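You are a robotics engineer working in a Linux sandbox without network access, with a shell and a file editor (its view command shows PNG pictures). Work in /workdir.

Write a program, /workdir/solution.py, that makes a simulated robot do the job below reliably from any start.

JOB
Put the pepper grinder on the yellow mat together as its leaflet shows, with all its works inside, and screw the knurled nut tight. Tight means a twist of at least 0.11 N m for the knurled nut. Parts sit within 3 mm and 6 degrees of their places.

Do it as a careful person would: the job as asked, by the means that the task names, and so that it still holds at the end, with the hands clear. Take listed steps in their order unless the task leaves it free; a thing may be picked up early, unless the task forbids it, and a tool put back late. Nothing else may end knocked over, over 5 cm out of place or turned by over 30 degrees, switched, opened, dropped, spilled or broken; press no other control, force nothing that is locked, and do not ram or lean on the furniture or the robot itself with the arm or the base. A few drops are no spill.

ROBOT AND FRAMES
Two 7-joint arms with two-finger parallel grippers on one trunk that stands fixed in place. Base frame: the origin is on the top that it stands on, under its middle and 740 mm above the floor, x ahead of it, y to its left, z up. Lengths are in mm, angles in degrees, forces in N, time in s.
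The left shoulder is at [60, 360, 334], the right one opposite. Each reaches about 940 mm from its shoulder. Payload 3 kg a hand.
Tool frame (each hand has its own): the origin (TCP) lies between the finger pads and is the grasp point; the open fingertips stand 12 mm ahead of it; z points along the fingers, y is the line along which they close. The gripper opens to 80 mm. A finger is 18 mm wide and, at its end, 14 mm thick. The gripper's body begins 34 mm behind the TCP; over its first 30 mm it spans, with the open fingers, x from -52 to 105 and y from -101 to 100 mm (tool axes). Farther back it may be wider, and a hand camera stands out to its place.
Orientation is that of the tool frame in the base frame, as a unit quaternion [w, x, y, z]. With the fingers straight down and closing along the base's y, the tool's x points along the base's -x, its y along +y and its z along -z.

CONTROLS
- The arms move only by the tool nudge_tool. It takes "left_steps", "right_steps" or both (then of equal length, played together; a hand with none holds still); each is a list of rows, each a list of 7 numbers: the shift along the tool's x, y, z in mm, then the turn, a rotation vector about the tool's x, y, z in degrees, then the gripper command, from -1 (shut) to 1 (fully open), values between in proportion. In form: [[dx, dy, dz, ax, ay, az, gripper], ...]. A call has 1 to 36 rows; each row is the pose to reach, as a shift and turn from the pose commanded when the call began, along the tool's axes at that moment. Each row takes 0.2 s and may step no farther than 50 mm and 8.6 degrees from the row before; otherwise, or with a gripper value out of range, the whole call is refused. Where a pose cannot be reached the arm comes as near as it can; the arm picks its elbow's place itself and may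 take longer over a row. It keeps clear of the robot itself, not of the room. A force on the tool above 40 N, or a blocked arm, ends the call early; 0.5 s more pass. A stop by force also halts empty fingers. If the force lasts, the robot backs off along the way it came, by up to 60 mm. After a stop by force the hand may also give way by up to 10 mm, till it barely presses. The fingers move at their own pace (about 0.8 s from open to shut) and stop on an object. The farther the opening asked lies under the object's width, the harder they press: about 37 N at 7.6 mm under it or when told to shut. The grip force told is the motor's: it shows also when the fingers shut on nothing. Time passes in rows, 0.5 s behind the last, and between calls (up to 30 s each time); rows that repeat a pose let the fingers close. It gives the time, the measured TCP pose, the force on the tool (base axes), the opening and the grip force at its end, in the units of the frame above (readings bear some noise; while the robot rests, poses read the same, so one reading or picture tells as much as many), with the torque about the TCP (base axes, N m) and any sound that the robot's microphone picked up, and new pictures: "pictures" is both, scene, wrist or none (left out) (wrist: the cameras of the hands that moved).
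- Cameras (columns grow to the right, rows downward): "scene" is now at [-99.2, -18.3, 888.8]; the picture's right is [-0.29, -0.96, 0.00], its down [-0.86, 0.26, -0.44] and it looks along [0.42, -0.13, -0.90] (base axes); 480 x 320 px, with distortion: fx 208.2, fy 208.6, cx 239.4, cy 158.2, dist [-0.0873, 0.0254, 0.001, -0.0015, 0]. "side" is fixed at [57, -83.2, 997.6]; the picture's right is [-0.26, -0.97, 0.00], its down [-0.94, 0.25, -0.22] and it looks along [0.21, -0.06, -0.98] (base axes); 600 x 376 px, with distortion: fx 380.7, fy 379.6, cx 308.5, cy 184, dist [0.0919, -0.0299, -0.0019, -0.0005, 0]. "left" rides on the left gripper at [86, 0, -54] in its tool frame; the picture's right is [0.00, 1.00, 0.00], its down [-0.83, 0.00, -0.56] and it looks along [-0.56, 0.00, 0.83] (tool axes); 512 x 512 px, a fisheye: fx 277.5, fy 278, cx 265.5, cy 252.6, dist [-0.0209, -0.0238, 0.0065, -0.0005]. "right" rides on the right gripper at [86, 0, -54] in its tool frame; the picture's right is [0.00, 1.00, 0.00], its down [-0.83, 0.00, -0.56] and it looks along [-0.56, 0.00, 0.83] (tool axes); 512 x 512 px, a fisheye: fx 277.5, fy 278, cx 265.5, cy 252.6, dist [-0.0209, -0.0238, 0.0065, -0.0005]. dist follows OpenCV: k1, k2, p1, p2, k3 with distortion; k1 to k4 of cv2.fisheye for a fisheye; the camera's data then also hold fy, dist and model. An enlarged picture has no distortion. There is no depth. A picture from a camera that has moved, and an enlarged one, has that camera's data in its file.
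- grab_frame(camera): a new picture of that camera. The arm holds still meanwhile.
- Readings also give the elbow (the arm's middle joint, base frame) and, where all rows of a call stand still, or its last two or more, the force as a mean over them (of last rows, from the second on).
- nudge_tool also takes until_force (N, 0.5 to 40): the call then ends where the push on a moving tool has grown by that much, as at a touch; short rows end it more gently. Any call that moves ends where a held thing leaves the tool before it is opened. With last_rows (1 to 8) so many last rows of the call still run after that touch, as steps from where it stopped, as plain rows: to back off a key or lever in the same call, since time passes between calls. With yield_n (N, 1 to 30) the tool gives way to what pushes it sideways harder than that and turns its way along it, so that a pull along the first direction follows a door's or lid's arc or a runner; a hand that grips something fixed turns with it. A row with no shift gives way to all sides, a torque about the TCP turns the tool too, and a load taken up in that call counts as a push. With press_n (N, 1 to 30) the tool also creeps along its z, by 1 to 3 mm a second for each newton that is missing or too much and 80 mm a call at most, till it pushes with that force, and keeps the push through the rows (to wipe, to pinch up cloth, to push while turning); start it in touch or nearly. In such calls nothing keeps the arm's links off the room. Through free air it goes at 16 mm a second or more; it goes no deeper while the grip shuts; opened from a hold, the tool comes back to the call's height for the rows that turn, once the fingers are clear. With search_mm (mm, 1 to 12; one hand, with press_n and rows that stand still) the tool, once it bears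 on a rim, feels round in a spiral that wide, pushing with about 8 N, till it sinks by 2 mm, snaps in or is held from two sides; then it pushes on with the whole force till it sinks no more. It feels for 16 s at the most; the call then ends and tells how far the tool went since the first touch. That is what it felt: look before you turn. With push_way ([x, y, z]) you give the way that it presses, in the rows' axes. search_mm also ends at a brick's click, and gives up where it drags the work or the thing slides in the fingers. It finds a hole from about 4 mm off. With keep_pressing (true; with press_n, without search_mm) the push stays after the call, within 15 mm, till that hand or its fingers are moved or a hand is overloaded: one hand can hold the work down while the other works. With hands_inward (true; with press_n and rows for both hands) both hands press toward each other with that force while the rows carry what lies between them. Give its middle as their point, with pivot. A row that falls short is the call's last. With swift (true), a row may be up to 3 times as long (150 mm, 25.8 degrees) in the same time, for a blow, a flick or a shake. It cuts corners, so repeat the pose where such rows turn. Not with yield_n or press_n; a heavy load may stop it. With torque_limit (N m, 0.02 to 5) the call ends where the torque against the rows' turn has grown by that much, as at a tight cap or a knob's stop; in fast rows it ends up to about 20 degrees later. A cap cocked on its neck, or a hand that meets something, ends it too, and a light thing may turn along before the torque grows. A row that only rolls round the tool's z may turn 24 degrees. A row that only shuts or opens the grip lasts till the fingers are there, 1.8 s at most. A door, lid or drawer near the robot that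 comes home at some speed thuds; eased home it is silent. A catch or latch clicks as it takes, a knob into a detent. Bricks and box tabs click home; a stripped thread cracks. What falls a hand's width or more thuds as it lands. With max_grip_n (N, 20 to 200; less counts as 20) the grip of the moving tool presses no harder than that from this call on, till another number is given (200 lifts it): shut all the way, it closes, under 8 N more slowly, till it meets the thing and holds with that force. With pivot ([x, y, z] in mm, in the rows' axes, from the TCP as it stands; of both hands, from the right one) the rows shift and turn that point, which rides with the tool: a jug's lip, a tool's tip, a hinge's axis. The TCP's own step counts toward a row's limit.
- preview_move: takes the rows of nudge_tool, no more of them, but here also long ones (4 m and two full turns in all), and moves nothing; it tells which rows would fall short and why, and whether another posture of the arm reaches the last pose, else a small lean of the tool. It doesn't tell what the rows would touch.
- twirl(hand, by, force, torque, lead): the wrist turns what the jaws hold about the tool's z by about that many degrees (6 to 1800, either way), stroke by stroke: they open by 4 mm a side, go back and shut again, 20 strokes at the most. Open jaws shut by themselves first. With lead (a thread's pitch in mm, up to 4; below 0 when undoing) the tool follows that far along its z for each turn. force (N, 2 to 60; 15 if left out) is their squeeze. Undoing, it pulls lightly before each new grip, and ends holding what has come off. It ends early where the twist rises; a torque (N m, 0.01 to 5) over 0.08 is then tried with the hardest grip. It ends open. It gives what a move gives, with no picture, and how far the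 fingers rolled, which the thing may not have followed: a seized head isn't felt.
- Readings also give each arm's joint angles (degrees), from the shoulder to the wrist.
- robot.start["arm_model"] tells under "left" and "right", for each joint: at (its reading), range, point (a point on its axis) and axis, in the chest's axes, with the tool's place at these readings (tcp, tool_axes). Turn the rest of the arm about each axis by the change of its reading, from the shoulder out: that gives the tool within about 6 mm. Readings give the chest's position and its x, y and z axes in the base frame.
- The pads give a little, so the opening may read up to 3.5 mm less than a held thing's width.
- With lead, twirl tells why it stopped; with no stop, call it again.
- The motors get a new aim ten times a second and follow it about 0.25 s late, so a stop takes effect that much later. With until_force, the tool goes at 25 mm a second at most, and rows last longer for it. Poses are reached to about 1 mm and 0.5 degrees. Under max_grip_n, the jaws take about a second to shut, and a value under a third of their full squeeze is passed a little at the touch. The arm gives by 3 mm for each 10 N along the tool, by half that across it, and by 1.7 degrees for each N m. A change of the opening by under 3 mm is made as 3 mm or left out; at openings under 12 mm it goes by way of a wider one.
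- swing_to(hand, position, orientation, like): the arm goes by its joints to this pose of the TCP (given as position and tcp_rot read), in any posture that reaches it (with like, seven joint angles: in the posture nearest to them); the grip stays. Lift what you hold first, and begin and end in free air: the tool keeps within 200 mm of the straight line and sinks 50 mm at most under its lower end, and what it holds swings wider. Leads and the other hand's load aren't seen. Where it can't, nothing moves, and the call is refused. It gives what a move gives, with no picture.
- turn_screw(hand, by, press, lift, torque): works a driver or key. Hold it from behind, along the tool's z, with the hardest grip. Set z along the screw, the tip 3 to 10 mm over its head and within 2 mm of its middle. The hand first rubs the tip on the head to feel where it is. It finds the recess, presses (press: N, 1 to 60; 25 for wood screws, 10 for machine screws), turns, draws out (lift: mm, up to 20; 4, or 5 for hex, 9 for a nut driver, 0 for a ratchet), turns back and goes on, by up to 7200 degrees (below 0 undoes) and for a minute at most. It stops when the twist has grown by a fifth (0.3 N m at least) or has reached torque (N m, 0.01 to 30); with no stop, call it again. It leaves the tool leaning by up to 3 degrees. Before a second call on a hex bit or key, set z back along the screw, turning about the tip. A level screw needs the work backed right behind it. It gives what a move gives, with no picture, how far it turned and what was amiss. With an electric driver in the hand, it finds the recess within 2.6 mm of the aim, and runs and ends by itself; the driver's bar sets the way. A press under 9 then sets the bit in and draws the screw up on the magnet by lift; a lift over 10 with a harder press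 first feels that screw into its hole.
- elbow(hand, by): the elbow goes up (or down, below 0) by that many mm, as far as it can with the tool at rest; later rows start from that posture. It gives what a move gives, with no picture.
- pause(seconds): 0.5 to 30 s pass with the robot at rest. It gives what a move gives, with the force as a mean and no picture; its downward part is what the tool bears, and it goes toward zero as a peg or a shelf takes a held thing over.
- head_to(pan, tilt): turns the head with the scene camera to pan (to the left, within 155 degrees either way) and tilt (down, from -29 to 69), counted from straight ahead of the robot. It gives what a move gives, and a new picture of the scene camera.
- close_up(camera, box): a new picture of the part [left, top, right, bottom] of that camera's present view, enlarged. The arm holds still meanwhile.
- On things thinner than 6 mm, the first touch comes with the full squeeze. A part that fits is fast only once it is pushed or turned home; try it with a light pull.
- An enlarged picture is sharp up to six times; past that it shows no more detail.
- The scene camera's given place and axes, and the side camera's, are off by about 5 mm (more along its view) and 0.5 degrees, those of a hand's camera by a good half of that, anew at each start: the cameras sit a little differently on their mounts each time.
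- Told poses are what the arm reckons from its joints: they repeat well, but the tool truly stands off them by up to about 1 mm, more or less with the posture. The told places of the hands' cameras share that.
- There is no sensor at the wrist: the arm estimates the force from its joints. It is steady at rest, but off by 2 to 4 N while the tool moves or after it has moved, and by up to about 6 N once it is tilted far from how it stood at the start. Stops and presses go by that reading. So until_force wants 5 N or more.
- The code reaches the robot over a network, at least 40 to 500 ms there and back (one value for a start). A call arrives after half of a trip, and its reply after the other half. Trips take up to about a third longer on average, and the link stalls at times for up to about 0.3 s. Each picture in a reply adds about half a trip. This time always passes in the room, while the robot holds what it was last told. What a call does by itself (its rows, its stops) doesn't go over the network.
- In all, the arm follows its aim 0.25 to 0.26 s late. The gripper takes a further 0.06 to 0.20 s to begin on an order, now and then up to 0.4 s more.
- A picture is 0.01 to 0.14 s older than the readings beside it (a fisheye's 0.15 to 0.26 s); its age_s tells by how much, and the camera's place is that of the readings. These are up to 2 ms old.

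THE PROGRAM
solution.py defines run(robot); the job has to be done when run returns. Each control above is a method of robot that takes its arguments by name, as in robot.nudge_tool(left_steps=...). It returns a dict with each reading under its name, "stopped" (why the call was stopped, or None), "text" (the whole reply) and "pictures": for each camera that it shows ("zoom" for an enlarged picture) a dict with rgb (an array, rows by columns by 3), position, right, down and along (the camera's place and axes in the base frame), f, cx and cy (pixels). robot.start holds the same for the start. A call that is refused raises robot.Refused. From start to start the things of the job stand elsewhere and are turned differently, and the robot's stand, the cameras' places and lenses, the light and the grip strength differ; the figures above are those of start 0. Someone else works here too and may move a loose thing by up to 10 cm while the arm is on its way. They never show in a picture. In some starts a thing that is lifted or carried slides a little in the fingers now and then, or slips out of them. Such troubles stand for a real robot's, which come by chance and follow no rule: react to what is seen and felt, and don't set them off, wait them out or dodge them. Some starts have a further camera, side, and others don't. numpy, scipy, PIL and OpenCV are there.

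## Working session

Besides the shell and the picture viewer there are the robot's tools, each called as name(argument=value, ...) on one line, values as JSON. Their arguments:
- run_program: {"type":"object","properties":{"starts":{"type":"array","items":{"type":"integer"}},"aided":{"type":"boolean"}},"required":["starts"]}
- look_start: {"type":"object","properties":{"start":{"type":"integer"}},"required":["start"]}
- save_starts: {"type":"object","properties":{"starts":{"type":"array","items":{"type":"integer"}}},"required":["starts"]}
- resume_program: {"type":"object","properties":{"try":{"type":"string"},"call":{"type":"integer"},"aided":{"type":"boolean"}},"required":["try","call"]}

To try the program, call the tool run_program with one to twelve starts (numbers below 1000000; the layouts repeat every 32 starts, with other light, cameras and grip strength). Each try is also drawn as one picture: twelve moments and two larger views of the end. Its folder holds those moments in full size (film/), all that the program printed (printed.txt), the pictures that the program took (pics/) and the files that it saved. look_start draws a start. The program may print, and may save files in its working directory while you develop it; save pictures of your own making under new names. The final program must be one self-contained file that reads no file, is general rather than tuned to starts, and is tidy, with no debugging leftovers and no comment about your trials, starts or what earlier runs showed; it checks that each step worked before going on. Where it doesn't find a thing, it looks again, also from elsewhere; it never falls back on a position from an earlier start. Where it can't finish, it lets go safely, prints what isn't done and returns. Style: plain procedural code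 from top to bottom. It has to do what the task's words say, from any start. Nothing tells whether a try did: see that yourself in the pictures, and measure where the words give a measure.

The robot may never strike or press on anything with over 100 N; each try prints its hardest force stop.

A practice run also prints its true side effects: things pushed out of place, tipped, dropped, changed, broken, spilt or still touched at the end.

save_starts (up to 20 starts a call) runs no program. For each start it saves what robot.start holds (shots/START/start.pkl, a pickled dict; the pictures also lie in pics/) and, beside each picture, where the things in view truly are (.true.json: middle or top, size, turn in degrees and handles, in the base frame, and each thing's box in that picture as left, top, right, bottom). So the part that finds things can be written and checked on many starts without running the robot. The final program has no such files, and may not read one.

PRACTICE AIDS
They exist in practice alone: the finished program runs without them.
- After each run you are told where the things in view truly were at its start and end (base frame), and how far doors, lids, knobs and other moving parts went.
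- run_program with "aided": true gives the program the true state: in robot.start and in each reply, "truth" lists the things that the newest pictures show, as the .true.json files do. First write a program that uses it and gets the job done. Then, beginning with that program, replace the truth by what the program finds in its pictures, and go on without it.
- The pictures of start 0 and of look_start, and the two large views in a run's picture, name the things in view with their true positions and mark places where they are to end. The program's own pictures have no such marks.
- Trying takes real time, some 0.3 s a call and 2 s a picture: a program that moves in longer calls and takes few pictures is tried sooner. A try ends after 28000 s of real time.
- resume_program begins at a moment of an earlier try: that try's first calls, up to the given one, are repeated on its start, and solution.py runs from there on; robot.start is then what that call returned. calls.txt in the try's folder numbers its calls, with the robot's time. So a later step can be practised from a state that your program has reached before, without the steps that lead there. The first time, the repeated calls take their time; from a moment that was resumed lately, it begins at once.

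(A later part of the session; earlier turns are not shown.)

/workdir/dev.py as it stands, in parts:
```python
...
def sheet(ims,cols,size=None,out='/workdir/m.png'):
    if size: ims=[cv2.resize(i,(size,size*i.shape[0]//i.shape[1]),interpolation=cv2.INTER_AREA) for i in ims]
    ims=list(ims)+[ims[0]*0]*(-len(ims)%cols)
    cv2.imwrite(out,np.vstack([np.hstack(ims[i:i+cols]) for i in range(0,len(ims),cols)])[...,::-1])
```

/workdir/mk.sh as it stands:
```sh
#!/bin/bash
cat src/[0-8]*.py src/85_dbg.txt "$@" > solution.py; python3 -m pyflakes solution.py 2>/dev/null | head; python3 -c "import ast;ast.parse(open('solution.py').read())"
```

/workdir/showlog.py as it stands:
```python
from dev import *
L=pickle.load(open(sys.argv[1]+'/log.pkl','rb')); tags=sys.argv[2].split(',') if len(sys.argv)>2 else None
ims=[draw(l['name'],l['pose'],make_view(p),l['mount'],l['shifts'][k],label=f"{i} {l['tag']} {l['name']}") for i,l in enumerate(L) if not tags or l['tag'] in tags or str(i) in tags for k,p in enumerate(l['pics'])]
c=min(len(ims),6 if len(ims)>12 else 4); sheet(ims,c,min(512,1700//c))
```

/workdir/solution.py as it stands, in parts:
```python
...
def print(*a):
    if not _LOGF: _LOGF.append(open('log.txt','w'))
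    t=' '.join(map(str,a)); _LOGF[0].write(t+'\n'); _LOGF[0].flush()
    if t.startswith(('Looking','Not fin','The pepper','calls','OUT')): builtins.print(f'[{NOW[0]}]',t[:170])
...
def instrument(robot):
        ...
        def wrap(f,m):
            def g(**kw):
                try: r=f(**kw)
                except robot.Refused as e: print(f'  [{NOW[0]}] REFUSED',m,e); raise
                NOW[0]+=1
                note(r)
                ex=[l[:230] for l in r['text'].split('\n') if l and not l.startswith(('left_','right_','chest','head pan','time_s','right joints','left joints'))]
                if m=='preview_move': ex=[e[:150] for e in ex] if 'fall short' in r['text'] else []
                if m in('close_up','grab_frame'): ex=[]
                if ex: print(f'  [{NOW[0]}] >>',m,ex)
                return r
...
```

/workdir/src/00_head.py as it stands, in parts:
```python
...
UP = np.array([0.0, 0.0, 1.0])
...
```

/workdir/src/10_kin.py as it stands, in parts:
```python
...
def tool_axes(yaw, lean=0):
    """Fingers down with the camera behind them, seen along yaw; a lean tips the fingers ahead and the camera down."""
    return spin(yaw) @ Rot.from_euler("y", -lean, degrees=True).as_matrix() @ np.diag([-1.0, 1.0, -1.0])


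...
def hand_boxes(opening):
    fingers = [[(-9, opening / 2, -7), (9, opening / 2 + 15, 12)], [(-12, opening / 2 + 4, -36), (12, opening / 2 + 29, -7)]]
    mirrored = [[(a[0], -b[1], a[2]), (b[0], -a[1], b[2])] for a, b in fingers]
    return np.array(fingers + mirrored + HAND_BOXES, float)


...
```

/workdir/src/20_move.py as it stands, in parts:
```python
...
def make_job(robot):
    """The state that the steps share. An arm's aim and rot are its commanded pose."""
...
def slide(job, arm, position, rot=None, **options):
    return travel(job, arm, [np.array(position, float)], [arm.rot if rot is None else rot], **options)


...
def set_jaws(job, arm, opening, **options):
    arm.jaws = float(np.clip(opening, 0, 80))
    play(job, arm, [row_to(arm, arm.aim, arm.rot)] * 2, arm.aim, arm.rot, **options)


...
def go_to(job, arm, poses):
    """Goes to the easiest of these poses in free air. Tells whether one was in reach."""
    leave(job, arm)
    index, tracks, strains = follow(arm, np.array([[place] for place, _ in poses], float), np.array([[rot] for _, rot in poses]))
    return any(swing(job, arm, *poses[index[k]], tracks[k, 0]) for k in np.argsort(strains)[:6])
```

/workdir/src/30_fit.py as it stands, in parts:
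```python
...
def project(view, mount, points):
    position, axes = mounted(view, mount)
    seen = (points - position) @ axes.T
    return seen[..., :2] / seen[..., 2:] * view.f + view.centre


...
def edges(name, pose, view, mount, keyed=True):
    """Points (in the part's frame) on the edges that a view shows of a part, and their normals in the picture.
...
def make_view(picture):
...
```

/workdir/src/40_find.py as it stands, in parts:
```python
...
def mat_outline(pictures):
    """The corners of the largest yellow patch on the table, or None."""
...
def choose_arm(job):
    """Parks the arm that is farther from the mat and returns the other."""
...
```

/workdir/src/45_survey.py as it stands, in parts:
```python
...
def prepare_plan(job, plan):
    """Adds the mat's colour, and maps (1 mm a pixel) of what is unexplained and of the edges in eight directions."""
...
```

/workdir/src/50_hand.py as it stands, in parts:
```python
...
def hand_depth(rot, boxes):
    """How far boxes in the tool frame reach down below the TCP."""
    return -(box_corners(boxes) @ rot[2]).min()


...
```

```bash
cd /workdir && ls shots | head -40; cat dev.py | head -60; python3 - <<'E'
import json,glob
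for s in range(16):
    fs=glob.glob(f'shots/{s}/pics/*.true.json')
    T={}
    for f in fs:
        j=json.load(open(f)); j=j if isinstance(j,list) else j.get('things',j)
        for t in j:
            T.setdefault(t['name'],set()).add((tuple(t.get('centre',t.get('top',[]))),t.get('yaw'),tuple(t.get('size',[]))))
    print(s,{k:v for k,v in T.items() if 'leaf' in k or 'mat' in k})
E
```

```text
0
1
10
11
12
13
14
15
2
3
4
5
6
7
8
9
import glob,pickle,time,sys,os
for _f in sorted(glob.glob('/workdir/src/[0-8]*.py')): exec(compile(open(_f).read(),_f,'exec'))
np.set_printoptions(precision=2,suppress=True,linewidth=170)
def draw(name,pose,view,mount,shift=(0,0),gam=0.75,label=None,**kw):
    im=(255*(view.rgb/255)**gam).astype('u1').copy()
    pts,n=edges(name,pose,view,mount,**kw)
    if len(pts):
      px=project(view,mount,pts@turn_of(pose[3:]).T+pose[:3])+shift
      miss,sure=find_edges(view,px,n,3)
      for p,m,s in zip(px,miss,sure):
        cv2.circle(im,(int(p[0]*16),int(p[1]*16)),20,(0,255,0) if s>0.5 and abs(m)<2 else (255,0,0),-1,cv2.LINE_AA,4)
    if label: cv2.putText(im,label,(5,22),0,0.7,(255,0,255),2)
    return im
def sheet(ims,cols,size=None,out='/workdir/m.png'):
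    if size: ims=[cv2.resize(i,(size,size*i.shape[0]//i.shape[1]),interpolation=cv2.INTER_AREA) for i in ims]
    ims=list(ims)+[ims[0]*0]*(-len(ims)%cols)
    cv2.imwrite(out,np.vstack([np.hstack(ims[i:i+cols]) for i in range(0,len(ims),cols)])[...,::-1])
0 {'leaflet': {((627.0, -195.0, 133.0), -94.0, (420.0, 193.0, 265.0)), ((634.0, 295.0, 133.0), -90.0, (420.0, 193.0, 265.0))}}
1 {'leaflet': {((636.0, -200.0, 133.0), -88.0, (420.0, 193.0, 265.0)), ((634.0, 295.0, 133.0), -90.0, (420.0, 193.0, 265.0)), ((951.0, 105.0, 133.0), 90.0, (420.0, 193.0, 265.0))}}
2 {'leaflet': {((634.0, 195.0, 133.0), -90.0, (420.0, 193.0, 265.0)), ((951.0, 5.0, 133.0), 90.0, (420.0, 193.0, 265.0)), ((637.0, -288.0, 133.0), -91.0, (420.0, 193.0, 265.0))}}
3 {'leaflet': {((626.0, -193.0, 133.0), -90.0, (420.0, 193.0, 265.0)), ((634.0, 295.0, 133.0), -90.0, (420.0, 193.0, 265.0))}}
4 {'leaflet': {((951.0, 105.0, 133.0), 90.0, (420.0, 193.0, 265.0)), ((634.0, 295.0, 133.0), -90.0, (420.0, 193.0, 265.0)), ((625.0, -166.0, 133.0), -91.0, (420.0, 193.0, 265.0))}}
5 {'leaflet': {((951.0, 105.0, 133.0), 90.0, (420.0, 193.0, 265.0)), ((622.0, -160.0, 133.0), -92.0, (420.0, 193.0, 265.0)), ((634.0, 295.0, 133.0), -90.0, (420.0, 193.0, 265.0))}}
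6 {'leaflet': {((634.0, 295.0, 133.0), -90.0, (420.0, 193.0, 265.0)), ((625.0, -180.0, 133.0), -91.0, (420.0, 193.0, 265.0))}}
7 {'leaflet': {((951.0, 105.0, 133.0), 90.0, (420.0, 193.0, 265.0)), ((634.0, 295.0, 133.0), -90.0, (420.0, 193.0, 265.0)), ((638.0, -161.0, 133.0), -90.0, (420.0, 193.0, 265.0))}}
8 {'leaflet': {((634.0, -5.0, 133.0), -90.0, (420.0, 193.0, 265.0)), ((630.0, -450.0, 133.0), -87.0, (420.0, 193.0, 265.0))}}
9 {'leaflet': {((637.0, -197.0, 133.0), -92.0, (420.0, 193.0, 265.0))}}
10 {'leaflet': {((608.0, -165.0, 133.0), -91.0, (420.0, 193.0, 265.0)), ((951.0, 105.0, 133.0), 90.0, (420.0, 193.0, 265.0)), ((634.0, 295.0, 133.0), -90.0, (420.0, 193.0, 265.0))}}
11 {'leaflet': {((634.0, 195.0, 133.0), -90.0, (420.0, 193.0, 265.0)), ((638.0, -294.0, 133.0), -91.0, (420.0, 193.0, 265.0))}}
12 {'leaflet': {((634.0, 295.0, 133.0), -90.0, (420.0, 193.0, 265.0)), ((639.0, -168.0, 133.0), -91.0, (420.0, 193.0, 265.0))}}
13 {'leaflet': {((634.0, 95.0, 133.0), -90.0, (420.0, 193.0, 265.0)), ((632.0, -350.0, 133.0), -91.0, (420.0, 193.0, 265.0))}}
14 {'leaflet': {((640.0, -197.0, 133.0), -90.0, (420.0, 193.0, 265.0))}}
15 {'leaflet': {((634.0, 95.0, 133.0), -90.0, (420.0, 193.0, 265.0)), ((645.0, -378.0, 133.0), -90.0, (420.0, 193.0, 265.0))}}
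```

```bash
cd /workdir && python3 - <<'E'
from dev import *
ims=[]
for r,k in (('037_start0',3),('037_start8',3),('037_start2',2)):
    fs=sorted(glob.glob(f'runs/{r}/survey*.pkl')); S=pickle.load(open(fs[-1],'rb'))
    print(r,fs[-1],S['mat'].tolist())
    for p in S['plans']:
        im=cv2.imdecode(p['rgb'],1); im=(255*(im/255)**0.7).astype('u1'); ims.append(im)
sheet(ims,2,800)
E
```

```text
037_start0 runs/037_start0/survey3.pkl [[204.0, -408.0], [496.0, -408.0], [496.0, 16.0], [204.0, 16.0]]
037_start8 runs/037_start8/survey1.pkl [[204.0, -716.0], [496.0, -716.0], [496.0, -288.0], [204.0, -288.0]]
037_start2 runs/037_start2/survey2.pkl [[208.0, -512.0], [504.0, -512.0], [504.0, -80.0], [208.0, -80.0]]
```

View /workdir/m.png

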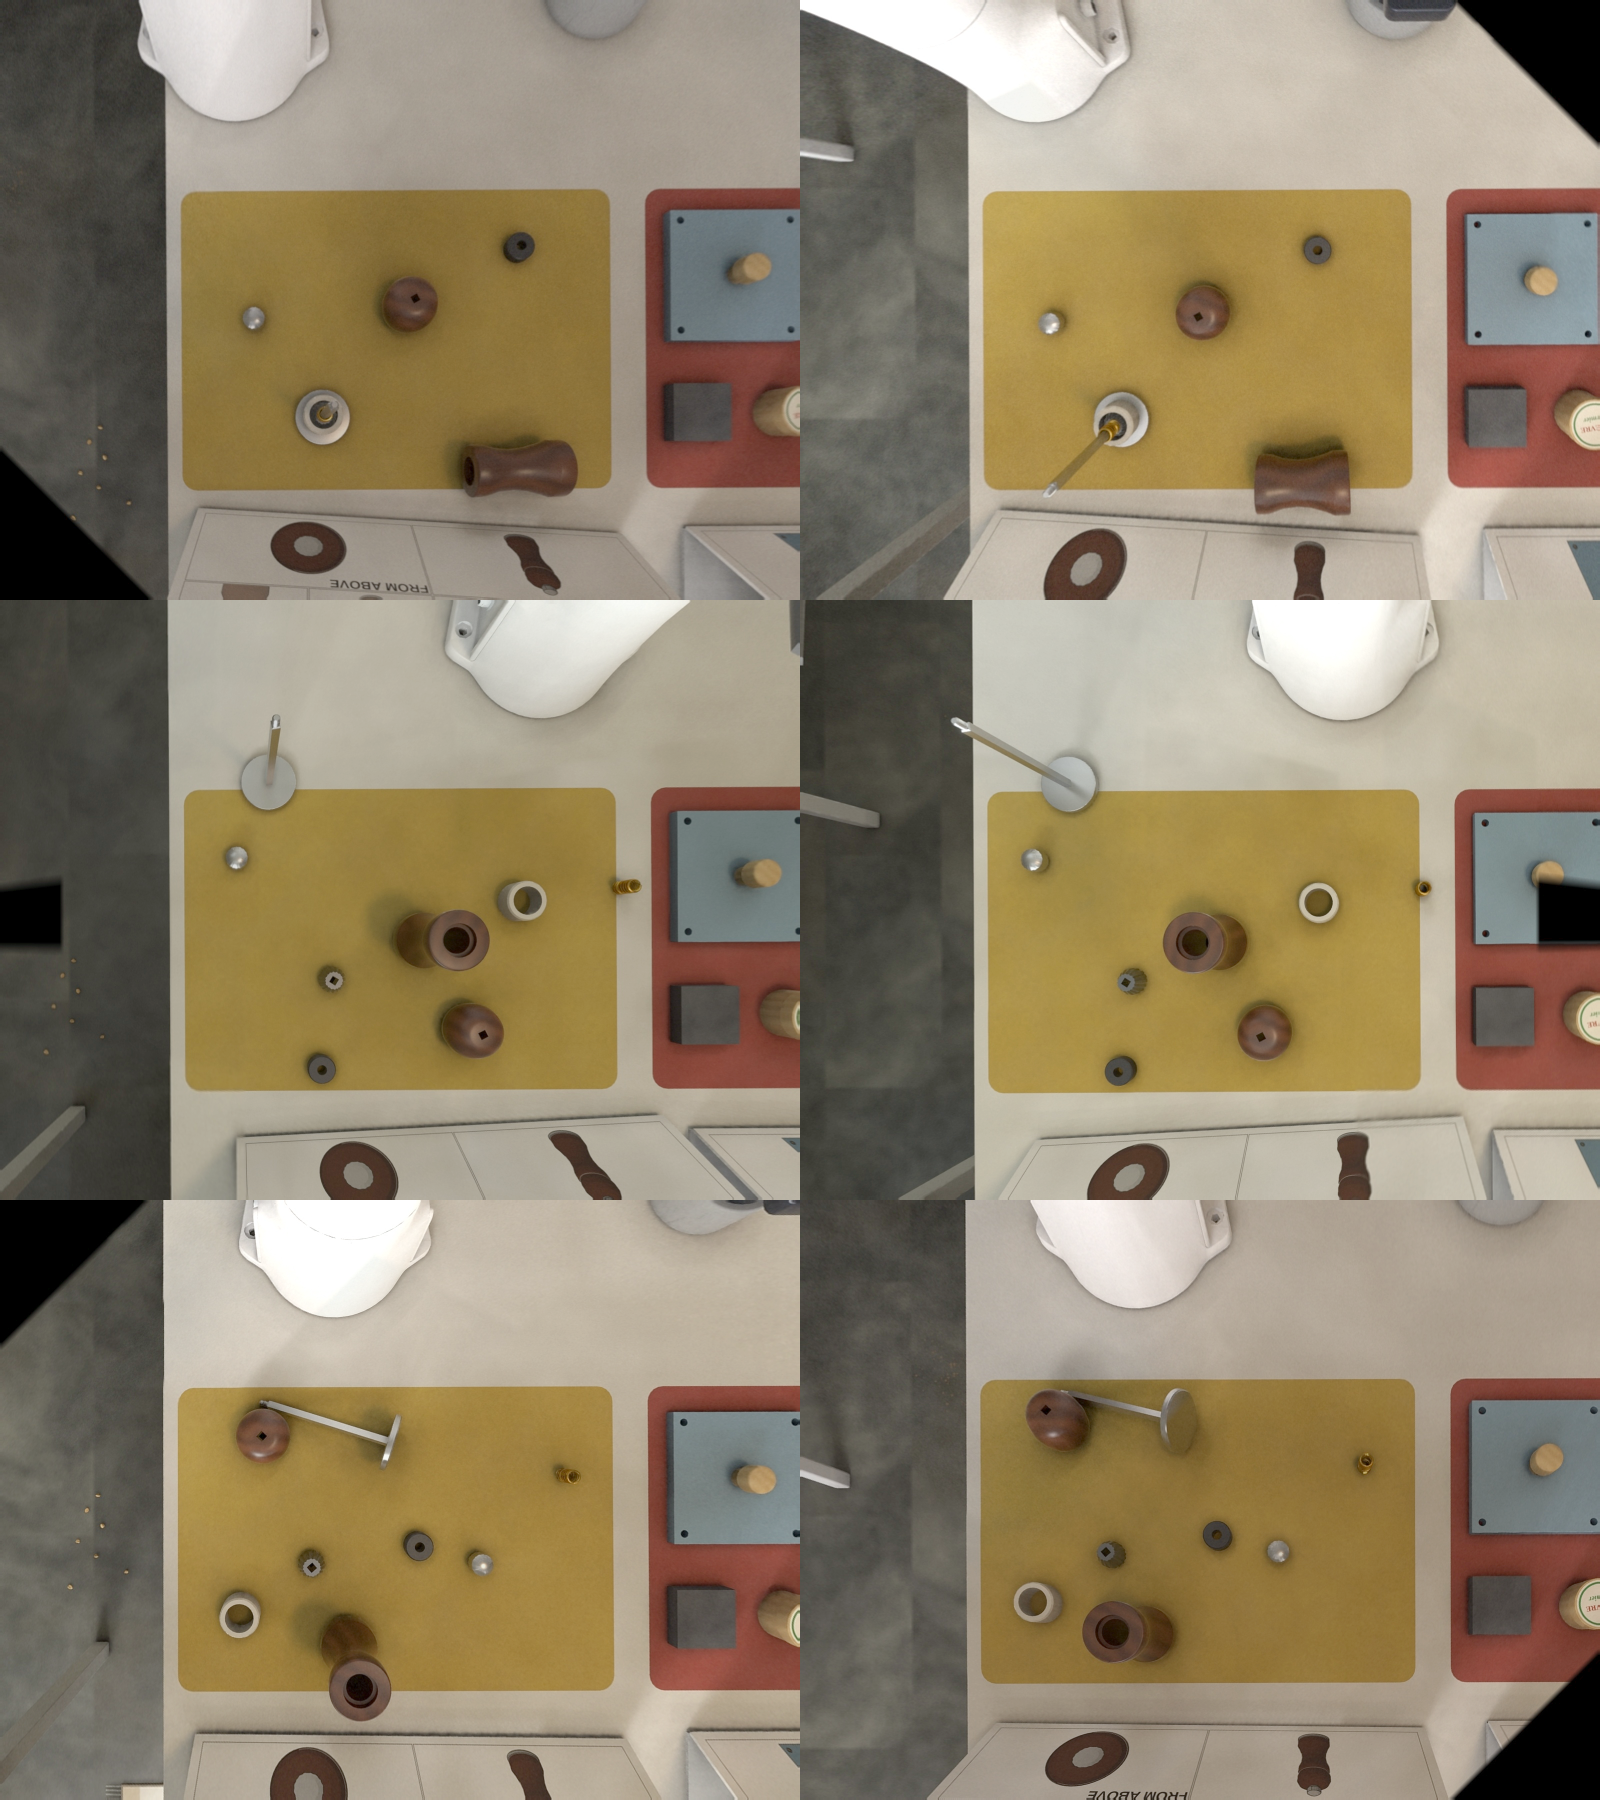

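```bash
cd /workdir && cp -r src old/src_d && cat > src/95_x.txt <<'E'
def _run(robot):
    job=make_job(robot); job.mat=np.array([[204,-408],[496,-408],[496,16],[204,16]],np.float32); job.leaflet_x=515
    arm=choose_arm(job); set_jaws(job,arm,38)
    for yaw,leans in ((90,(0,20,25,30,35,40,45,52)),(-90,(-40,-45,-50,-55,-60,-65,-70,-76))):
        rot=tool_axes(yaw,leans[0]); p=np.array([430,-270,0.])
        print('OUT go',go_to(job,arm,[(p+200*UP,rot)]))
        for lean in leans:
            rot=tool_axes(yaw,lean); d=hand_depth(rot,hand_boxes(38))
            slide(job,arm,p+(d+22)*UP,rot); slide(job,arm,p+(d+8)*UP,rot,step=3,until_force=6); f0=arm.force.copy()
            slide(job,arm,p+(d-22)*UP,rot,step=1.5,until_force=6)
            print('OUT',lean,'model %.1f'%d,'z %.1f'%arm.position[2],arm.force-f0,arm.torque,arm.joints.round())
            slide(job,arm,p+(d+25)*UP,rot)
        slide(job,arm,p+200*UP)
E
sed -i "s/if l and not l.startswith(('left_'/if l and 'stops so far' not in l and not l.startswith(('left_'/" src/85_dbg.txt; ./mk.sh src/95_x.txt
```

```text
(no output)
```

run_program(starts=[0], aided=true)

```text
start 0: the program ran to its end; ended at 126 s after 72 calls; force stops 0; side effects: none; picture: runs/038_start0/film.png
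truly, at the start (base frame, mm): grinder spindle middle [178.0, -190.0, 67.0], turned 105.0 degrees; grinding cone middle [228.0, -273.0, 9.0], turned 104.0 degrees; grinding ring middle [443.0, -158.0, 9.0], turned -150.0 degrees; grinder spring middle [385.0, -106.0, 10.0], turned 152.0 degrees; grinder body middle [341.0, -32.0, 43.0], turned 149.0 degrees; guide bush middle [261.0, -79.0, 6.0], turned 43.0 degrees; grinder head middle [326.0, -175.0, 18.0], turned -63.0 degrees; knurled nut middle [331.0, -341.0, 9.0], turned -138.0 degrees; leaflet middle [627.0, -195.0, 133.0], turned -94.0 degrees; cheese slate middle [425.0, 95.0, 7.0], turned -90.0 degrees; goat cheese box middle [425.0, 180.0, 14.0], turned -80.0 degrees; cheese safe roof middle [290.0, 132.0, 16.0], turned -90.0 degrees; leaflet middle [634.0, 295.0, 133.0], turned -90.0 degrees
truly, at the end (base frame, mm): grinder spindle middle [178.0, -190.0, 67.0], turned 105.0 degrees; grinding cone middle [228.0, -273.0, 9.0], turned 104.0 degrees; grinding ring middle [443.0, -158.0, 9.0], turned -150.0 degrees; grinder spring middle [385.0, -106.0, 10.0], turned 152.0 degrees; grinder body middle [341.0, -32.0, 43.0], turned 149.0 degrees; guide bush middle [261.0, -79.0, 6.0], turned 43.0 degrees; grinder head middle [326.0, -175.0, 18.0], turned -63.0 degrees; knurled nut middle [331.0, -341.0, 9.0], turned -138.0 degrees; leaflet middle [627.0, -195.0, 133.0], turned -94.0 degrees; gauze panel middle [346.0, 450.0, 48.0], turned -90.0 degrees; gauze panel middle [388.0, 450.0, 48.0], turned -90.0 degrees; gauze panel middle [304.0, 450.0, 48.0], turned -90.0 degrees; gauze panel middle [262.0, 450.0, 48.0], turned -90.0 degrees; cheese safe frame middle [328.0, 295.0, 57.0], turned -90.0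 degrees; cheese slate middle [425.0, 95.0, 7.0], turned -90.0 degrees; panel holder middle [325.0, 450.0, 9.0], turned -90.0 degrees
[5] OUT go True
[8] OUT 0 model 12.0 z 12.5 [1.6 1.7 0.3] [-0.06 -0.01 -0.04] [ 15.  21.  -0. 156.   4.   3. -79.]
[12] OUT 20 model 14.4 z 14.8 [-0.2 -0.7 -0.1] [0.   0.02 0.01] [ -33.   28.   42.  155.   38.    3. -123.]
[16] OUT 25 model 14.7 z 15.1 [ 0.6  1.3 -2.5] [ 0.09 -0.06 -0.18] [ -42.   32.   48.  154.   40.    3. -129.]
[20] OUT 30 model 23.1 z 15.5 [1.5 1.4 0.5] [ 0.07  0.   -0.1 ] [ -49.   35.   52.  154.   40.    5. -133.]
[24] OUT 35 model 32.4 z 15.4 [-0.6  0.1 -0.3] [ 0.08 -0.04 -0.28] [ -54.   38.   53.  153.   40.    8. -136.]
[28] OUT 40 model 41.4 z 24.0 [ 1.2  1.  -0.7] [ 0.05 -0.05 -0.16] [ -60.   40.   56.  153.   39.   12. -138.]
[32] OUT 45 model 50.2 z 32.8 [ 0.7 -0.2 -1. ] [ 0.24 -0.07 -0.08] [ -65.   41.   58.  153.   39.   16. -140.]
[36] OUT 52 model 61.8 z 44.8 [0.4 0.8 1.8] [ 0.08 -0.08 -0.3 ] [ -71.   44.   60.  152.   38.   22. -142.]
[39] OUT go True
[42] OUT -40 model 15.0 z 15.1 [ 0.1 -0.3 -1.5] [ 0.21 -0.09 -0.11] [  8.  23.  -4. 147.  82.  42.  15.]
[46] OUT -45 model 14.8 z 15.0 [ 1.8 -0.5  0.7] [ 0.15  0.05 -0.1 ] [  5.  25.  -4. 146.  82.  47.  13.]
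[50] OUT -50 model 18.0 z 14.7 [ 1.3 -1.8  0.5] [ 0.17 -0.18 -0.29] [  3.  26.  -5. 145.  82.  53.  11.]
[54] OUT -55 model 23.1 z 16.2 [ 0.5  1.8 -0.3] [ 0.03 -0.13 -0.2 ] [  0.  28.  -5. 144.  81.  58.  10.]
[58] OUT -60 model 28.0 z 22.3 [0.8 0.2 2.7] [ 0.02 -0.09 -0.32] [ -2.  29.  -5. 143.  80.  63.   9.]
[62] OUT -65 model 32.8 z 27.9 [-1.  -0.5  0.3] [-0.04 -0.2  -0.44] [ -4.  30.  -5. 142.  79.  68.   8.]
[66] OUT -70 model 37.2 z 33.4 [-0.5 -0.3 -1.8] [ 0.29 -0.17 -0.47] [ -7.  32.  -5. 141.  77.  74.   7.]
[70] OUT -76 model 42.2 z 39.4 [-0.4 -0.1 -1.9] [ 0.35 -0.18 -0.45] [ -9.  35.  -4. 139.  76.  80.   6.]
[72] calls 72 cpu 0.710074168
```

```bash
cd /workdir && cat > t14.py <<'E'
from dev import *
import json
def leaflet(s):
    for f in glob.glob(f'shots/{s%32}/pics/*.true.json'):
        j=json.load(open(f)); j=j if isinstance(j,list) else j.get('things',j)
        for t in j:
            if t['name']=='leaflet' and t['centre'][1]<-100: return t['centre'],t['yaw']
def load(f):
    S=pickle.load(open(f,'rb')); job=SimpleNamespace(mat=S['mat'])
    plans=[make_view(dict(p,rgb=cv2.imdecode(p['rgb'],1) if p['rgb'].ndim<3 else p['rgb'])) for p in S['plans']]
    for p in plans: prepare_plan(job,p)
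    return job,plans,S
if __name__=='__main__':
  ims=[]
  for f in sorted(glob.glob('runs/0[23]*/survey1.pkl')):
    s=int(f.split('start')[1].split('/')[0])
    try: job,plans,S=load(f)
    except Exception as e: continue
    c,yaw=leaflet(s); ym=job.mat[:,1].mean(); sl=-np.tan(np.radians(yaw+90))
    xt=c[0]-96.5/np.cos(np.radians(yaw+90))+sl*(ym-c[1]-(-96.5*np.sin(np.radians(yaw+90)))*0)
    xs,slopes,ys=job.mat[:,0].max()+np.arange(8,80.),np.arange(-0.1,0.101,0.005),np.arange(-160,161,4.)
    pts=np.stack(np.broadcast_arrays(xs[:,None,None]+slopes[:,None]*ys,ym+ys,0.),-1)
    sc=0
    for p in plans:
        px=(project(p,np.zeros(6),pts)/2).astype(int); sc=sc+p.edges[4][np.clip(px[...,1],0,599),px[...,0]].mean(2)/2
    prof=sc.max(1); k=np.flatnonzero(prof>0.6*prof.max())[0]; k+=prof[k:k+4].argmax()
    print(f[5:-12],'true %.0f %.3f'%(xt,sl),'mat',job.mat[:,0].max(),'found %.0f %.3f'%(xs[k],slopes[sc[k].argmax()]),'sc %.2f max %.2f'%(prof[k],prof.max()),'before %.2f'%prof[:max(1,k-8)].max())
E
python3 t14.py
```

```text
033_start0 true 530 0.070 mat 500.0 found 529 0.050 sc 1.00 max 1.00 before 0.35
033_start1 true 540 -0.035 mat 496.0 found 541 -0.025 sc 1.00 max 1.00 before 0.48
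033_start4 true 528 0.017 mat 500.0 found 528 0.015 sc 1.00 max 1.00 before 0.43
037_start0 true 530 0.070 mat 496.0 found 530 0.065 sc 1.00 max 1.00 before 0.39
037_start1 true 540 -0.035 mat 495.9999 found 541 -0.045 sc 1.00 max 1.00 before 0.48
037_start13 true 535 0.017 mat 496.0 found 504 0.000 sc 0.88 max 0.98 before 0.88
037_start15 true 548 -0.000 mat 500.0 found 550 -0.005 sc 1.00 max 1.00 before 0.37
037_start2 true 540 0.017 mat 504.0 found 544 0.015 sc 1.00 max 1.00 before 0.31
037_start8 true 536 -0.052 mat 496.0 found 537 -0.065 sc 1.00 max 1.00 before 0.60
```

```bash
cd /workdir && python3 - <<'E'
from dev import *
import json
for s in range(16):
    st=pickle.load(open(f'shots/{s}/start.pkl','rb')); m=mat_outline([st['pictures']['scene']]); T={}
    for f in glob.glob(f'shots/{s}/pics/*.true.json'):
        j=json.load(open(f)); j=j if isinstance(j,list) else j.get('things',j)
        for t in j:
            c=t.get('centre',t.get('top'))
            if not t['name'].startswith(('grind','guide','knurl','leafl')) and c[1]-m[:,1].max()<330 and c[0]<600: T[t['name']]=(int(c[0]),int(c[1]-m[:,1].max()),[int(v) for v in t['size']])
    print(s,m.min(0),m.max(0),T)
E
```

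```text
0 [ 210.15 -417.  ] [512.43  15.1 ] {'cheese slate': (425, 79, [56, 56, 13]), 'goat cheese box': (425, 164, [48, 48, 28]), 'cheese safe roof': (290, 116, [128, 128, 32])}
1 [ 220. -416.] [516.   8.] {'cheese slate': (425, 87, [56, 56, 13]), 'goat cheese box': (425, 172, [48, 48, 28])}
2 [ 200. -504.] [488. -88.] {'cheese slate': (425, 83, [56, 56, 13]), 'goat cheese box': (425, 168, [48, 48, 28]), 'cheese safe roof': (290, 120, [128, 128, 32])}
3 [ 200. -408.] [496.  16.] {'cheese slate': (425, 79, [56, 56, 13]), 'goat cheese box': (425, 164, [48, 48, 28])}
4 [ 216. -412.] [516.  20.] {'cheese slate': (425, 75, [56, 56, 13]), 'goat cheese box': (425, 160, [48, 48, 28])}
5 [ 200. -416.] [492.  24.] {'cheese slate': (425, 71, [56, 56, 13]), 'goat cheese box': (425, 156, [48, 48, 28])}
6 [ 196. -408.] [492.  16.] {'cheese slate': (425, 79, [56, 56, 13]), 'goat cheese box': (425, 164, [48, 48, 28])}
7 [ 204. -400.] [500.  20.] {'cheese slate': (425, 75, [56, 56, 13]), 'goat cheese box': (425, 160, [48, 48, 28]), 'cheese safe roof': (290, 112, [128, 128, 32]), 'cheese safe frame': (328, 275, [128, 128, 114])}
8 [ 200. -716.] [ 496. -288.] {'goat cheese box': (425, 168, [48, 48, 28]), 'cheese slate': (425, 83, [56, 56, 13]), 'cheese safe frame': (328, 283, [128, 128, 114])}
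9 [ 216. -416.] [516.  16.] {'cheese slate': (425, 79, [56, 56, 13]), 'goat cheese box': (425, 164, [48, 48, 28])}
10 [ 192. -416.] [488.   8.] {'cheese slate': (425, 87, [56, 56, 13]), 'goat cheese box': (425, 172, [48, 48, 28])}
11 [ 204. -520.] [496. -96.] {'cheese slate': (425, 91, [56, 56, 13]), 'goat cheese box': (425, 176, [48, 48, 28]), 'cheese safe roof': (290, 128, [128, 128, 32])}
12 [ 216. -412.] [512.  16.] {'cheese slate': (425, 79, [56, 56, 13]), 'goat cheese box': (425, 164, [48, 48, 28]), 'cheese safe roof': (290, 116, [128, 128, 32]), 'cheese safe frame': (328, 279, [128, 128, 114])}
13 [ 208. -604.] [ 508. -176.] {'goat cheese box': (425, 156, [48, 48, 28]), 'cheese slate': (425, 71, [56, 56, 13]), 'cheese safe frame': (328, 271, [128, 128, 114]), 'cheese safe roof': (290, 108, [128, 128, 32])}
14 [ 208. -404.] [504.  20.] {'cheese slate': (425, 75, [56, 56, 13]), 'goat cheese box': (425, 160, [48, 48, 28])}
15 [ 200. -608.] [ 488. -192.] {'goat cheese box': (425, 172, [48, 48, 28]), 'cheese slate': (425, 87, [56, 56, 13]), 'cheese safe frame': (328, 287, [128, 128, 114]), 'cheese safe roof': (290, 124, [128, 128, 32])}
```

```bash
cd /workdir && grep -v -e 'stops so far' -e 'DBG found' -e REFUSED runs/037_start15/log.txt | awk '/DBG nut depth/{p=1} p' | cut -c1-210 | head -60; echo ======; grep -n -e '40 N' -e 'force' runs/037_start1/log.txt | cut -c1-260 | head -20
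```

```text
DBG nut depth 2.5343404335240507 [-0.4  0.8  2.1]
  [314] !! truth moved spindle [ 412. -539.   67. -104.    0.] -> [ 414. -534.   67. -120.    0.]
  [314] !! truth moved cone [ 411. -539.   15.  166.    0.] -> [ 414. -534.   15.  150.    0.]
  [314] !! truth moved ring [ 412. -539.   15.  132.    0.] -> [ 415. -534.   15.  116.    0.]
  [314] !! truth moved spring [ 412. -539.   33.   23.    0.] -> [ 414. -535.   33.    7.    0.]
  [314] !! truth moved body [ 412. -539.   49.  -69.    0.] -> [ 415. -534.   49.  -85.    0.]
  [314] !! truth moved bush [ 412. -539.   93. -131.    0.] -> [ 414. -534.   93. -147.    0.]
  [314] !! truth moved head [ 412. -539.  110.   76.    0.] -> [ 414. -535.  110.   60.    0.]
  [319] fit 48 look_at_nut nut [ 413.34 -533.44  131.4     0.     -0.      0.01] d [ 1.62  2.93  0.02  0.   -0.    0.01] found [0.55] T [ 414. -534.  142.   68.    0.]
  [328] fit 49 look_at_nut nut [ 412.51 -531.74  131.86    0.      0.     -0.03] d [-0.84  1.7   0.46  0.    0.   -0.03] found [0.45] T [ 412. -531.  141.  148.    0.]
  [337] fit 50 look_at_nut nut [ 412.5  -530.55  130.31   -0.      0.      0.01] d [-0.    1.19 -1.55 -0.    0.    0.01] found [0.46] T [ 413. -531.  140. -132.    0.]
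  [346] fit 51 look_at_nut nut [ 412.33 -530.    129.12   -0.     -0.      0.03] d [-0.17  0.55 -1.19 -0.   -0.    0.03] found [0.49] T [ 413. -531.  139.  -52.    0.]
  [352] !! truth moved spindle [ 412. -530.   67. -125.    0.] -> [ 406. -525.   67. -125.    0.]
  [352] !! truth moved cone [ 412. -530.   15.  145.    0.] -> [ 406. -525.   15.  145.    0.]
  [352] !! truth moved ring [ 413. -530.   15.  111.    0.] -> [ 406. -524.   15.  111.    0.]
  [352] !! truth moved spring [ 412. -530.   33.    3.    0.] -> [ 406. -524.   33.    3.    0.]
  [352] !! truth moved body [ 413. -530.   49.  -90.    0.] -> [ 407. -525.   49.  -90.    0.]
  [352] !! truth moved bush [ 413. -530.   93. -151.    0.] -> [ 406. -525.   93. -151.    0.]
  [352] !! truth moved head [ 413. -530.  110.   55.    0.] -> [ 406. -525.  110.   55.    0.]
  [352] !! truth moved nut [ 413. -530.  139.   28.    0.] -> [ 406. -525.  139.   28.    0.]
  [355] fit 52 look_at_nut nut [ 412.46 -526.92  130.94   -0.      0.      0.01] d [ 0.13  3.08  1.82 -0.    0.    0.01] found [0.12] T [ 406. -525.  139.   28.    0.]
Looking round again: the nut is not on the spindle.
DBG grinder head [ 407.36 -523.52   91.99   -0.     -0.      0.31] 0.92
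  [381] survey 2 cpu 7 missing ['nut'] {'spindle': [1.0, 1.0, 0, np.float64(0.0)], 'cone': [1.0, 1.0, 0, np.float64(0.0)], 'ring': [1.0, 0.0, 0, np.float64(0.0)], 'spring': [1.0, 0.0, 0, np.float64(0.0)], 'body
DBG grinder head [ 407.56 -523.65   92.      0.     -0.      0.09] 0.89
  [405] survey 3 cpu 6 missing ['nut'] {'spindle': [2.0, 1.0, 0, np.float64(0.0)], 'cone': [2.0, 1.0, 0, np.float64(0.0)], 'ring': [2.0, 0.0, 0, np.float64(0.0)], 'spring': [2.0, 0.0, 0, np.float64(0.0)], 'body
DBG grinder head [ 407.29 -523.63   92.     -0.      0.     -0.07] 0.93
  [429] survey 4 cpu 7 missing ['nut'] {'spindle': [1.0, 1.0, 0, np.float64(0.0)], 'cone': [1.0, 1.0, 0, np.float64(0.0)], 'ring': [1.0, 0.0, 0, np.float64(0.0)], 'spring': [1.0, 0.0, 0, np.float64(0.0)], 'body
  [432] enter #0 of 4 lean -0  cost 0.0 gap 25 [ 407.29 -523.63  145.1 ] [ -25.   -9.   -4.  158.   -1.   31. -103.]
  [433] fit 53 return_to_nut nut [ 406.82 -523.36  128.54    0.     -0.     76.  ] d [-0.47  0.27 -2.56  0.   -0.   -0.  ] found [0.65] T [ 406. -525.  139.   28.    0.]
  [437] fit 54 look_at_nut nut [ 405.53 -524.01  128.43   -0.     -0.      0.02] d [-1.3  -0.65 -0.11 -0.   -0.    0.02] found [0.57] T [ 406. -525.  139.   28.    0.]
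  [446] fit 55 look_at_nut nut [ 405.18 -523.66  127.59   -0.      0.     -0.  ] d [-0.35  0.35 -0.84 -0.    0.   -0.  ] found [0.58] T [ 406. -525.  138.  108.    0.]
  [455] fit 56 look_at_nut nut [ 405.2  -523.56  127.34    0.     -0.     -0.01] d [ 0.03  0.09 -0.25  0.   -0.   -0.01] found [0.51] T [ 406. -524.  137. -169.    0.]
  [464] fit 57 look_at_nut nut [ 405.63 -522.63  126.45   -0.     -0.     -0.02] d [ 0.42  0.93 -0.89 -0.   -0.   -0.02] found [0.6] T [ 407. -523.  136.  -87.    0.]
  [470] !! truth moved spindle [ 406. -523.   67. -105.    0.] -> [ 410. -527.   67. -104.    0.]
  [470] !! truth moved cone [ 406. -523.   15.  165.    0.] -> [ 410. -528.   15.  166.    0.]
  [470] !! truth moved ring [ 406. -522.   15.  131.    0.] -> [ 411. -527.   15.  132.    0.]
  [470] !! truth moved spring [ 406. -523.   33.   23.    0.] -> [ 410. -528.   33.   24.    0.]
  [470] !! truth moved body [ 407. -522.   49.  -71.    0.] -> [ 410. -527.   49.  -69.    0.]
  [470] !! truth moved bush [ 406. -522.   93. -132.    0.] -> [ 410. -527.   93. -130.    0.]
  [470] !! truth moved head [ 406. -523.  110.   74.    0.] -> [ 410. -527.  110.   76.    0.]
  [470] !! truth moved nut [ 406. -523.  137.   -4.    0.] -> [ 410. -527.  136.   -2.    0.]
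  [473] fit 58 look_at_nut nut [ 406.78 -525.32  124.79    0.      0.      0.02] d [ 1.15 -2.69 -1.66  0.    0.    0.02] found [0.35] T [ 410. -527.  136.   -2.    0.]
  [477] !! truth moved spindle [ 410. -527.   67. -104.    0.] -> [ 409. -523.   67.  -14.    0.]
  [477] !! truth moved cone [ 410. -528.   15.  166.    0.] -> [ 410. -523.   15. -103.    0.]
  [477] !! truth moved ring [ 411. -527.   15.  132.    0.] -> [ 409. -522.   15. -138.    0.]
  [477] !! truth moved spring [ 410. -528.   33.   24.    0.] -> [ 410. -523.   33.  114.    0.]
  [477] !! truth moved body [ 410. -527.   49.  -69.    0.] -> [ 409. -522.   49.   21.    0.]
  [477] !! truth moved bush [ 410. -527.   93. -130.    0.] -> [ 409. -523.   92.  -40.    0.]
  [477] !! truth moved head [ 410. -527.  110.   76.    0.] -> [ 409. -523.  110.  166.    0.]
  [477] !! truth moved nut [ 410. -527.  137.   -2.    0.] -> [ 409. -523.  136.   87.    0.]
  [482] fit 59 look_at_nut nut [ 407.36 -522.1   126.45   -0.      0.      0.  ] d [ 0.58  3.22  1.67 -0.    0.    0.  ] found [0.11] T [ 409. -523.  136.   87.    0.]
Looking round again: the nut is not on the spindle.
DBG grinder head [ 410.28 -521.78   91.99   -0.     -0.      0.8 ] 0.94
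  [508] survey 5 cpu 5 missing ['nut'] {'spindle': [1.0, 1.0, 0, np.float64(0.0)], 'cone': [0.0, 1.0, 0, np.float64(0.0)], 'ring': [1.0, 0.0, 0, np.float64(0.0)], 'spring': [0.0, 1.0, 0, np.float64(0.0)], 'body
DBG grinder head [ 410.55 -521.76   91.99    0.     -0.     -0.01] 0.96
  [532] survey 6 cpu 5 missing ['nut'] {'spindle': [2.0, 1.0, 0, np.float64(0.0)], 'cone': [1.0, 1.0, 0, np.float64(0.0)], 'ring': [2.0, 0.0, 0, np.float64(0.0)], 'spring': [1.0, 1.0, 0, np.float64(0.0)], 'body
DBG grinder head [ 410.25 -521.76   91.99   -0.      0.     -0.08] 0.91
  [556] survey 7 cpu 6 missing ['nut'] {'spindle': [1.0, 1.0, 0, np.float64(0.0)], 'cone': [0.0, 1.0, 0, np.float64(0.0)], 'ring': [1.0, 0.0, 0, np.float64(0.0)], 'spring': [0.0, 1.0, 0, np.float64(0.0)], 'body
  [559] enter #0 of 4 lean -0  cost 0.0 gap 25 [ 410.25 -521.76  145.1 ] [ -23.   -9.   -4.  158.   -1.   31. -103.]
======
67:  [211] >> nudge_tool ['stops so far: 1, the hardest at 40 N', 'stopped in row 2 (right hand): the force on the tool passed its limit at 40 N (the readings are from after the stop); the commanded pose is now the measured one']
68:  [212] >> nudge_tool ['stops so far: 1, the hardest at 40 N']
70:  [213] >> nudge_tool ['stops so far: 1, the hardest at 40 N']
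71:  [214] >> nudge_tool ['stops so far: 1, the hardest at 40 N']
72:  [215] >> nudge_tool ['stops so far: 1, the hardest at 40 N']
73:  [216] >> swing_to ['stops so far: 1, the hardest at 40 N']
74:  [218] >> nudge_tool ['stops so far: 1, the hardest at 40 N']
76:  [219] >> nudge_tool ['stops so far: 1, the hardest at 40 N']
79:  [222] >> nudge_tool ['stops so far: 1, the hardest at 40 N']
80:  [223] >> swing_to ['stops so far: 1, the hardest at 40 N']
81:  [225] >> nudge_tool ['stops so far: 1, the hardest at 40 N']
84:  [227] >> nudge_tool ['stops so far: 1, the hardest at 40 N']
85:  [228] >> nudge_tool ['stops so far: 1, the hardest at 40 N']
86:  [229] >> nudge_tool ['stops so far: 1, the hardest at 40 N']
87:  [230] >> nudge_tool ['stops so far: 1, the hardest at 40 N']
88:  [231] >> nudge_tool ['stops so far: 1, the hardest at 40 N']
90:  [233] >> swing_to ['stops so far: 1, the hardest at 40 N']
91:  [235] >> nudge_tool ['stops so far: 1, the hardest at 40 N']
93:  [236] >> nudge_tool ['stops so far: 1, the hardest at 40 N']
94:  [238] >> nudge_tool ['stops so far: 1, the hardest at 40 N']
```

```bash
cd /workdir && sed -n 60,68p runs/037_start1/log.txt | cut -c1-240; grep -v -e 'stops so far' -e 'DBG found' -e REFUSED -e 'truth moved [^s]' -e 'moved spring' runs/037_start15/log.txt | awk '/\[559\]/{p=1} p' | cut -c1-200 | head -24;  python3 showlog.py runs/037_start15 48,49,50,52,54,57,58,59
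```

```text
  [186] fit 27 look_at_spindle spindle [ 452.28 -218.91    0.43   -0.01    0.01   -8.59] d [-0.41  0.09  0.13 -0.01  0.01 -0.15] found [0.79 0.7 ] T [ 453. -218.   67.  -98.    0.]
  [187] fit 28 check_load bush [ 515.22 -190.09  150.04    0.1     0.32   40.82] d [ 0.25 -0.3   0.28  0.1   0.32  0.14] found [0.89] T [ 514. -189.  157.  -42.    0.]
DBG insert (0, 0, 0) depth 44.78102661420576 of 44.499998981233304 [-0.8  1.3 -2.9]
  [196] enter #0 of 4 lean -0  cost 0.0 gap 25 [ 452.28 -218.91  110.23] [ 21.  -7.   0. 156.   0.  32.  30.]
  [200] fit 29 look_at_spindle spindle [ 451.52 -219.01    0.81   -0.     -0.01   -8.23] d [-0.76 -0.1   0.51 -0.   -0.01  0.36] found [0.94 0.87] T [ 453. -218.   67.  -98.    0.]
DBG press 7 1.6933540539338736 [-3.1  1.   6. ]
DBG press 10 -0.20664594606611786 [-0.3 -1.8 12. ]
  [211] >> nudge_tool ['stops so far: 1, the hardest at 40 N', 'stopped in row 2 (right hand): the force on the tool passed its limit at 40 N (the readings are from after the stop); the commanded pose is now the measured one']
  [212] >> nudge_tool ['stops so far: 1, the hardest at 40 N']
  [559] enter #0 of 4 lean -0  cost 0.0 gap 25 [ 410.25 -521.76  145.1 ] [ -23.   -9.   -4.  158.   -1.   31. -103.]
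  [560] fit 60 return_to_nut nut [ 409.2  -522.66  127.15    0.01   -0.     76.  ] d [-1.05 -0.9  -3.95  0.01 -0.    0.01] found [0.58] T [ 409. -523.  136.   87.    0.]
  [564] fit 61 look_at_nut nut [ 409.03 -522.25  126.62   -0.      0.      0.02] d [-0.17  0.41 -0.53 -0.    0.    0.02] found [0.46] T [ 409. -523.  136.   87.    0.]
  [573] fit 62 look_at_nut nut [ 408.68 -521.7   126.08   -0.      0.     -0.  ] d [-0.36  0.55 -0.54 -0.    0.   -0.  ] found [0.52] T [ 410. -523.  136.  178.    0.]
  [582] fit 63 look_at_nut nut [ 408.63 -519.71  126.12   -0.     -0.     -0.01] d [-0.05  1.99  0.03 -0.   -0.   -0.01] found [0.52] T [ 410. -521.  136.  -94.    0.]
  [591] fit 64 look_at_nut nut [ 408.97 -517.72  126.3    -0.     -0.      0.01] d [ 0.34  1.99  0.19 -0.   -0.    0.01] found [0.56] T [ 410. -519.  136.   -4.    0.]
  [600] fit 65 look_at_nut nut [ 409.35 -515.93  126.02   -0.      0.      0.04] d [ 0.38  1.8  -0.28 -0.    0.    0.04] found [0.57] T [ 411. -517.  136.   87.    0.]
  [609] fit 66 look_at_nut nut [ 409.35 -514.71  126.08   -0.      0.      0.02] d [ 0.01  1.22  0.06 -0.    0.    0.02] found [0.51] T [ 411. -516.  136.  178.    0.]
  [618] fit 67 look_at_nut nut [ 408.61 -513.74  126.19   -0.      0.      0.03] d [-0.74  0.97  0.11 -0.    0.    0.03] found [0.53] T [ 410. -515.  136.  -93.    0.]
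  [627] fit 68 look_at_nut nut [ 409.02 -512.4   126.05   -0.      0.      0.02] d [ 0.41  1.34 -0.14 -0.    0.    0.02] found [0.51] T [ 410. -513.  136.   -2.    0.]
DBG twist -0.006 14 tq,lag,F,z [  0.01  -0.05   1.71 144.91] [0.04 0.09 0.61 0.23] 144.7 spindle [ 410. -513.   67.  -98.    0.]
  [644] fit 69 look_at_nut nut [ 408.77 -512.41  126.17   -0.      0.     -0.03] d [-0.25 -0.02  0.12 -0.    0.   -0.03] found [0.51] T [ 410. -513.  136.   -2.    0.]
DBG twist 0.140 14 tq,lag,F,z [  0.12   0.17  17.51 142.32] [0.04 0.08 0.44 0.1 ] 142.5 spindle [ 412. -513.   67.   15.    0.]
  [666] fit 70 look_at_nut nut [ 409.07 -511.51  126.05   -0.     -0.     -0.03] d [ 0.3   0.9  -0.12 -0.   -0.   -0.03] found [0.49] T [ 410. -513.  136.  100.    0.]
DBG twist 0.155 14 tq,lag,F,z [  0.11   0.25  17.52 142.46] [0.06 0.12 0.69 0.05] 142.5 spindle [ 413. -511.   67.  119.    0.]
  [688] fit 71 look_at_nut nut [ 409.24 -509.87  126.24   -0.     -0.      0.02] d [ 0.18  1.64  0.19 -0.   -0.    0.02] found [0.53] T [ 411. -510.  136. -163.    0.]
DBG twist 0.178 14 tq,lag,F,z [  0.14   0.26  20.05 142.42] [0.05 0.1  0.57 0.04] 142.4 spindle [ 412. -512.   67. -138.    0.]
  [710] fit 72 look_at_nut nut [ 408.13 -509.56  126.14   -0.     -0.      0.01] d [-1.11  0.31 -0.1  -0.   -0.    0.01] found [0.54] T [ 409. -511.  136.  -66.    0.]
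The pepper grinder is put together and its nut is tight.
calls 712 cpu 87.300720113
```

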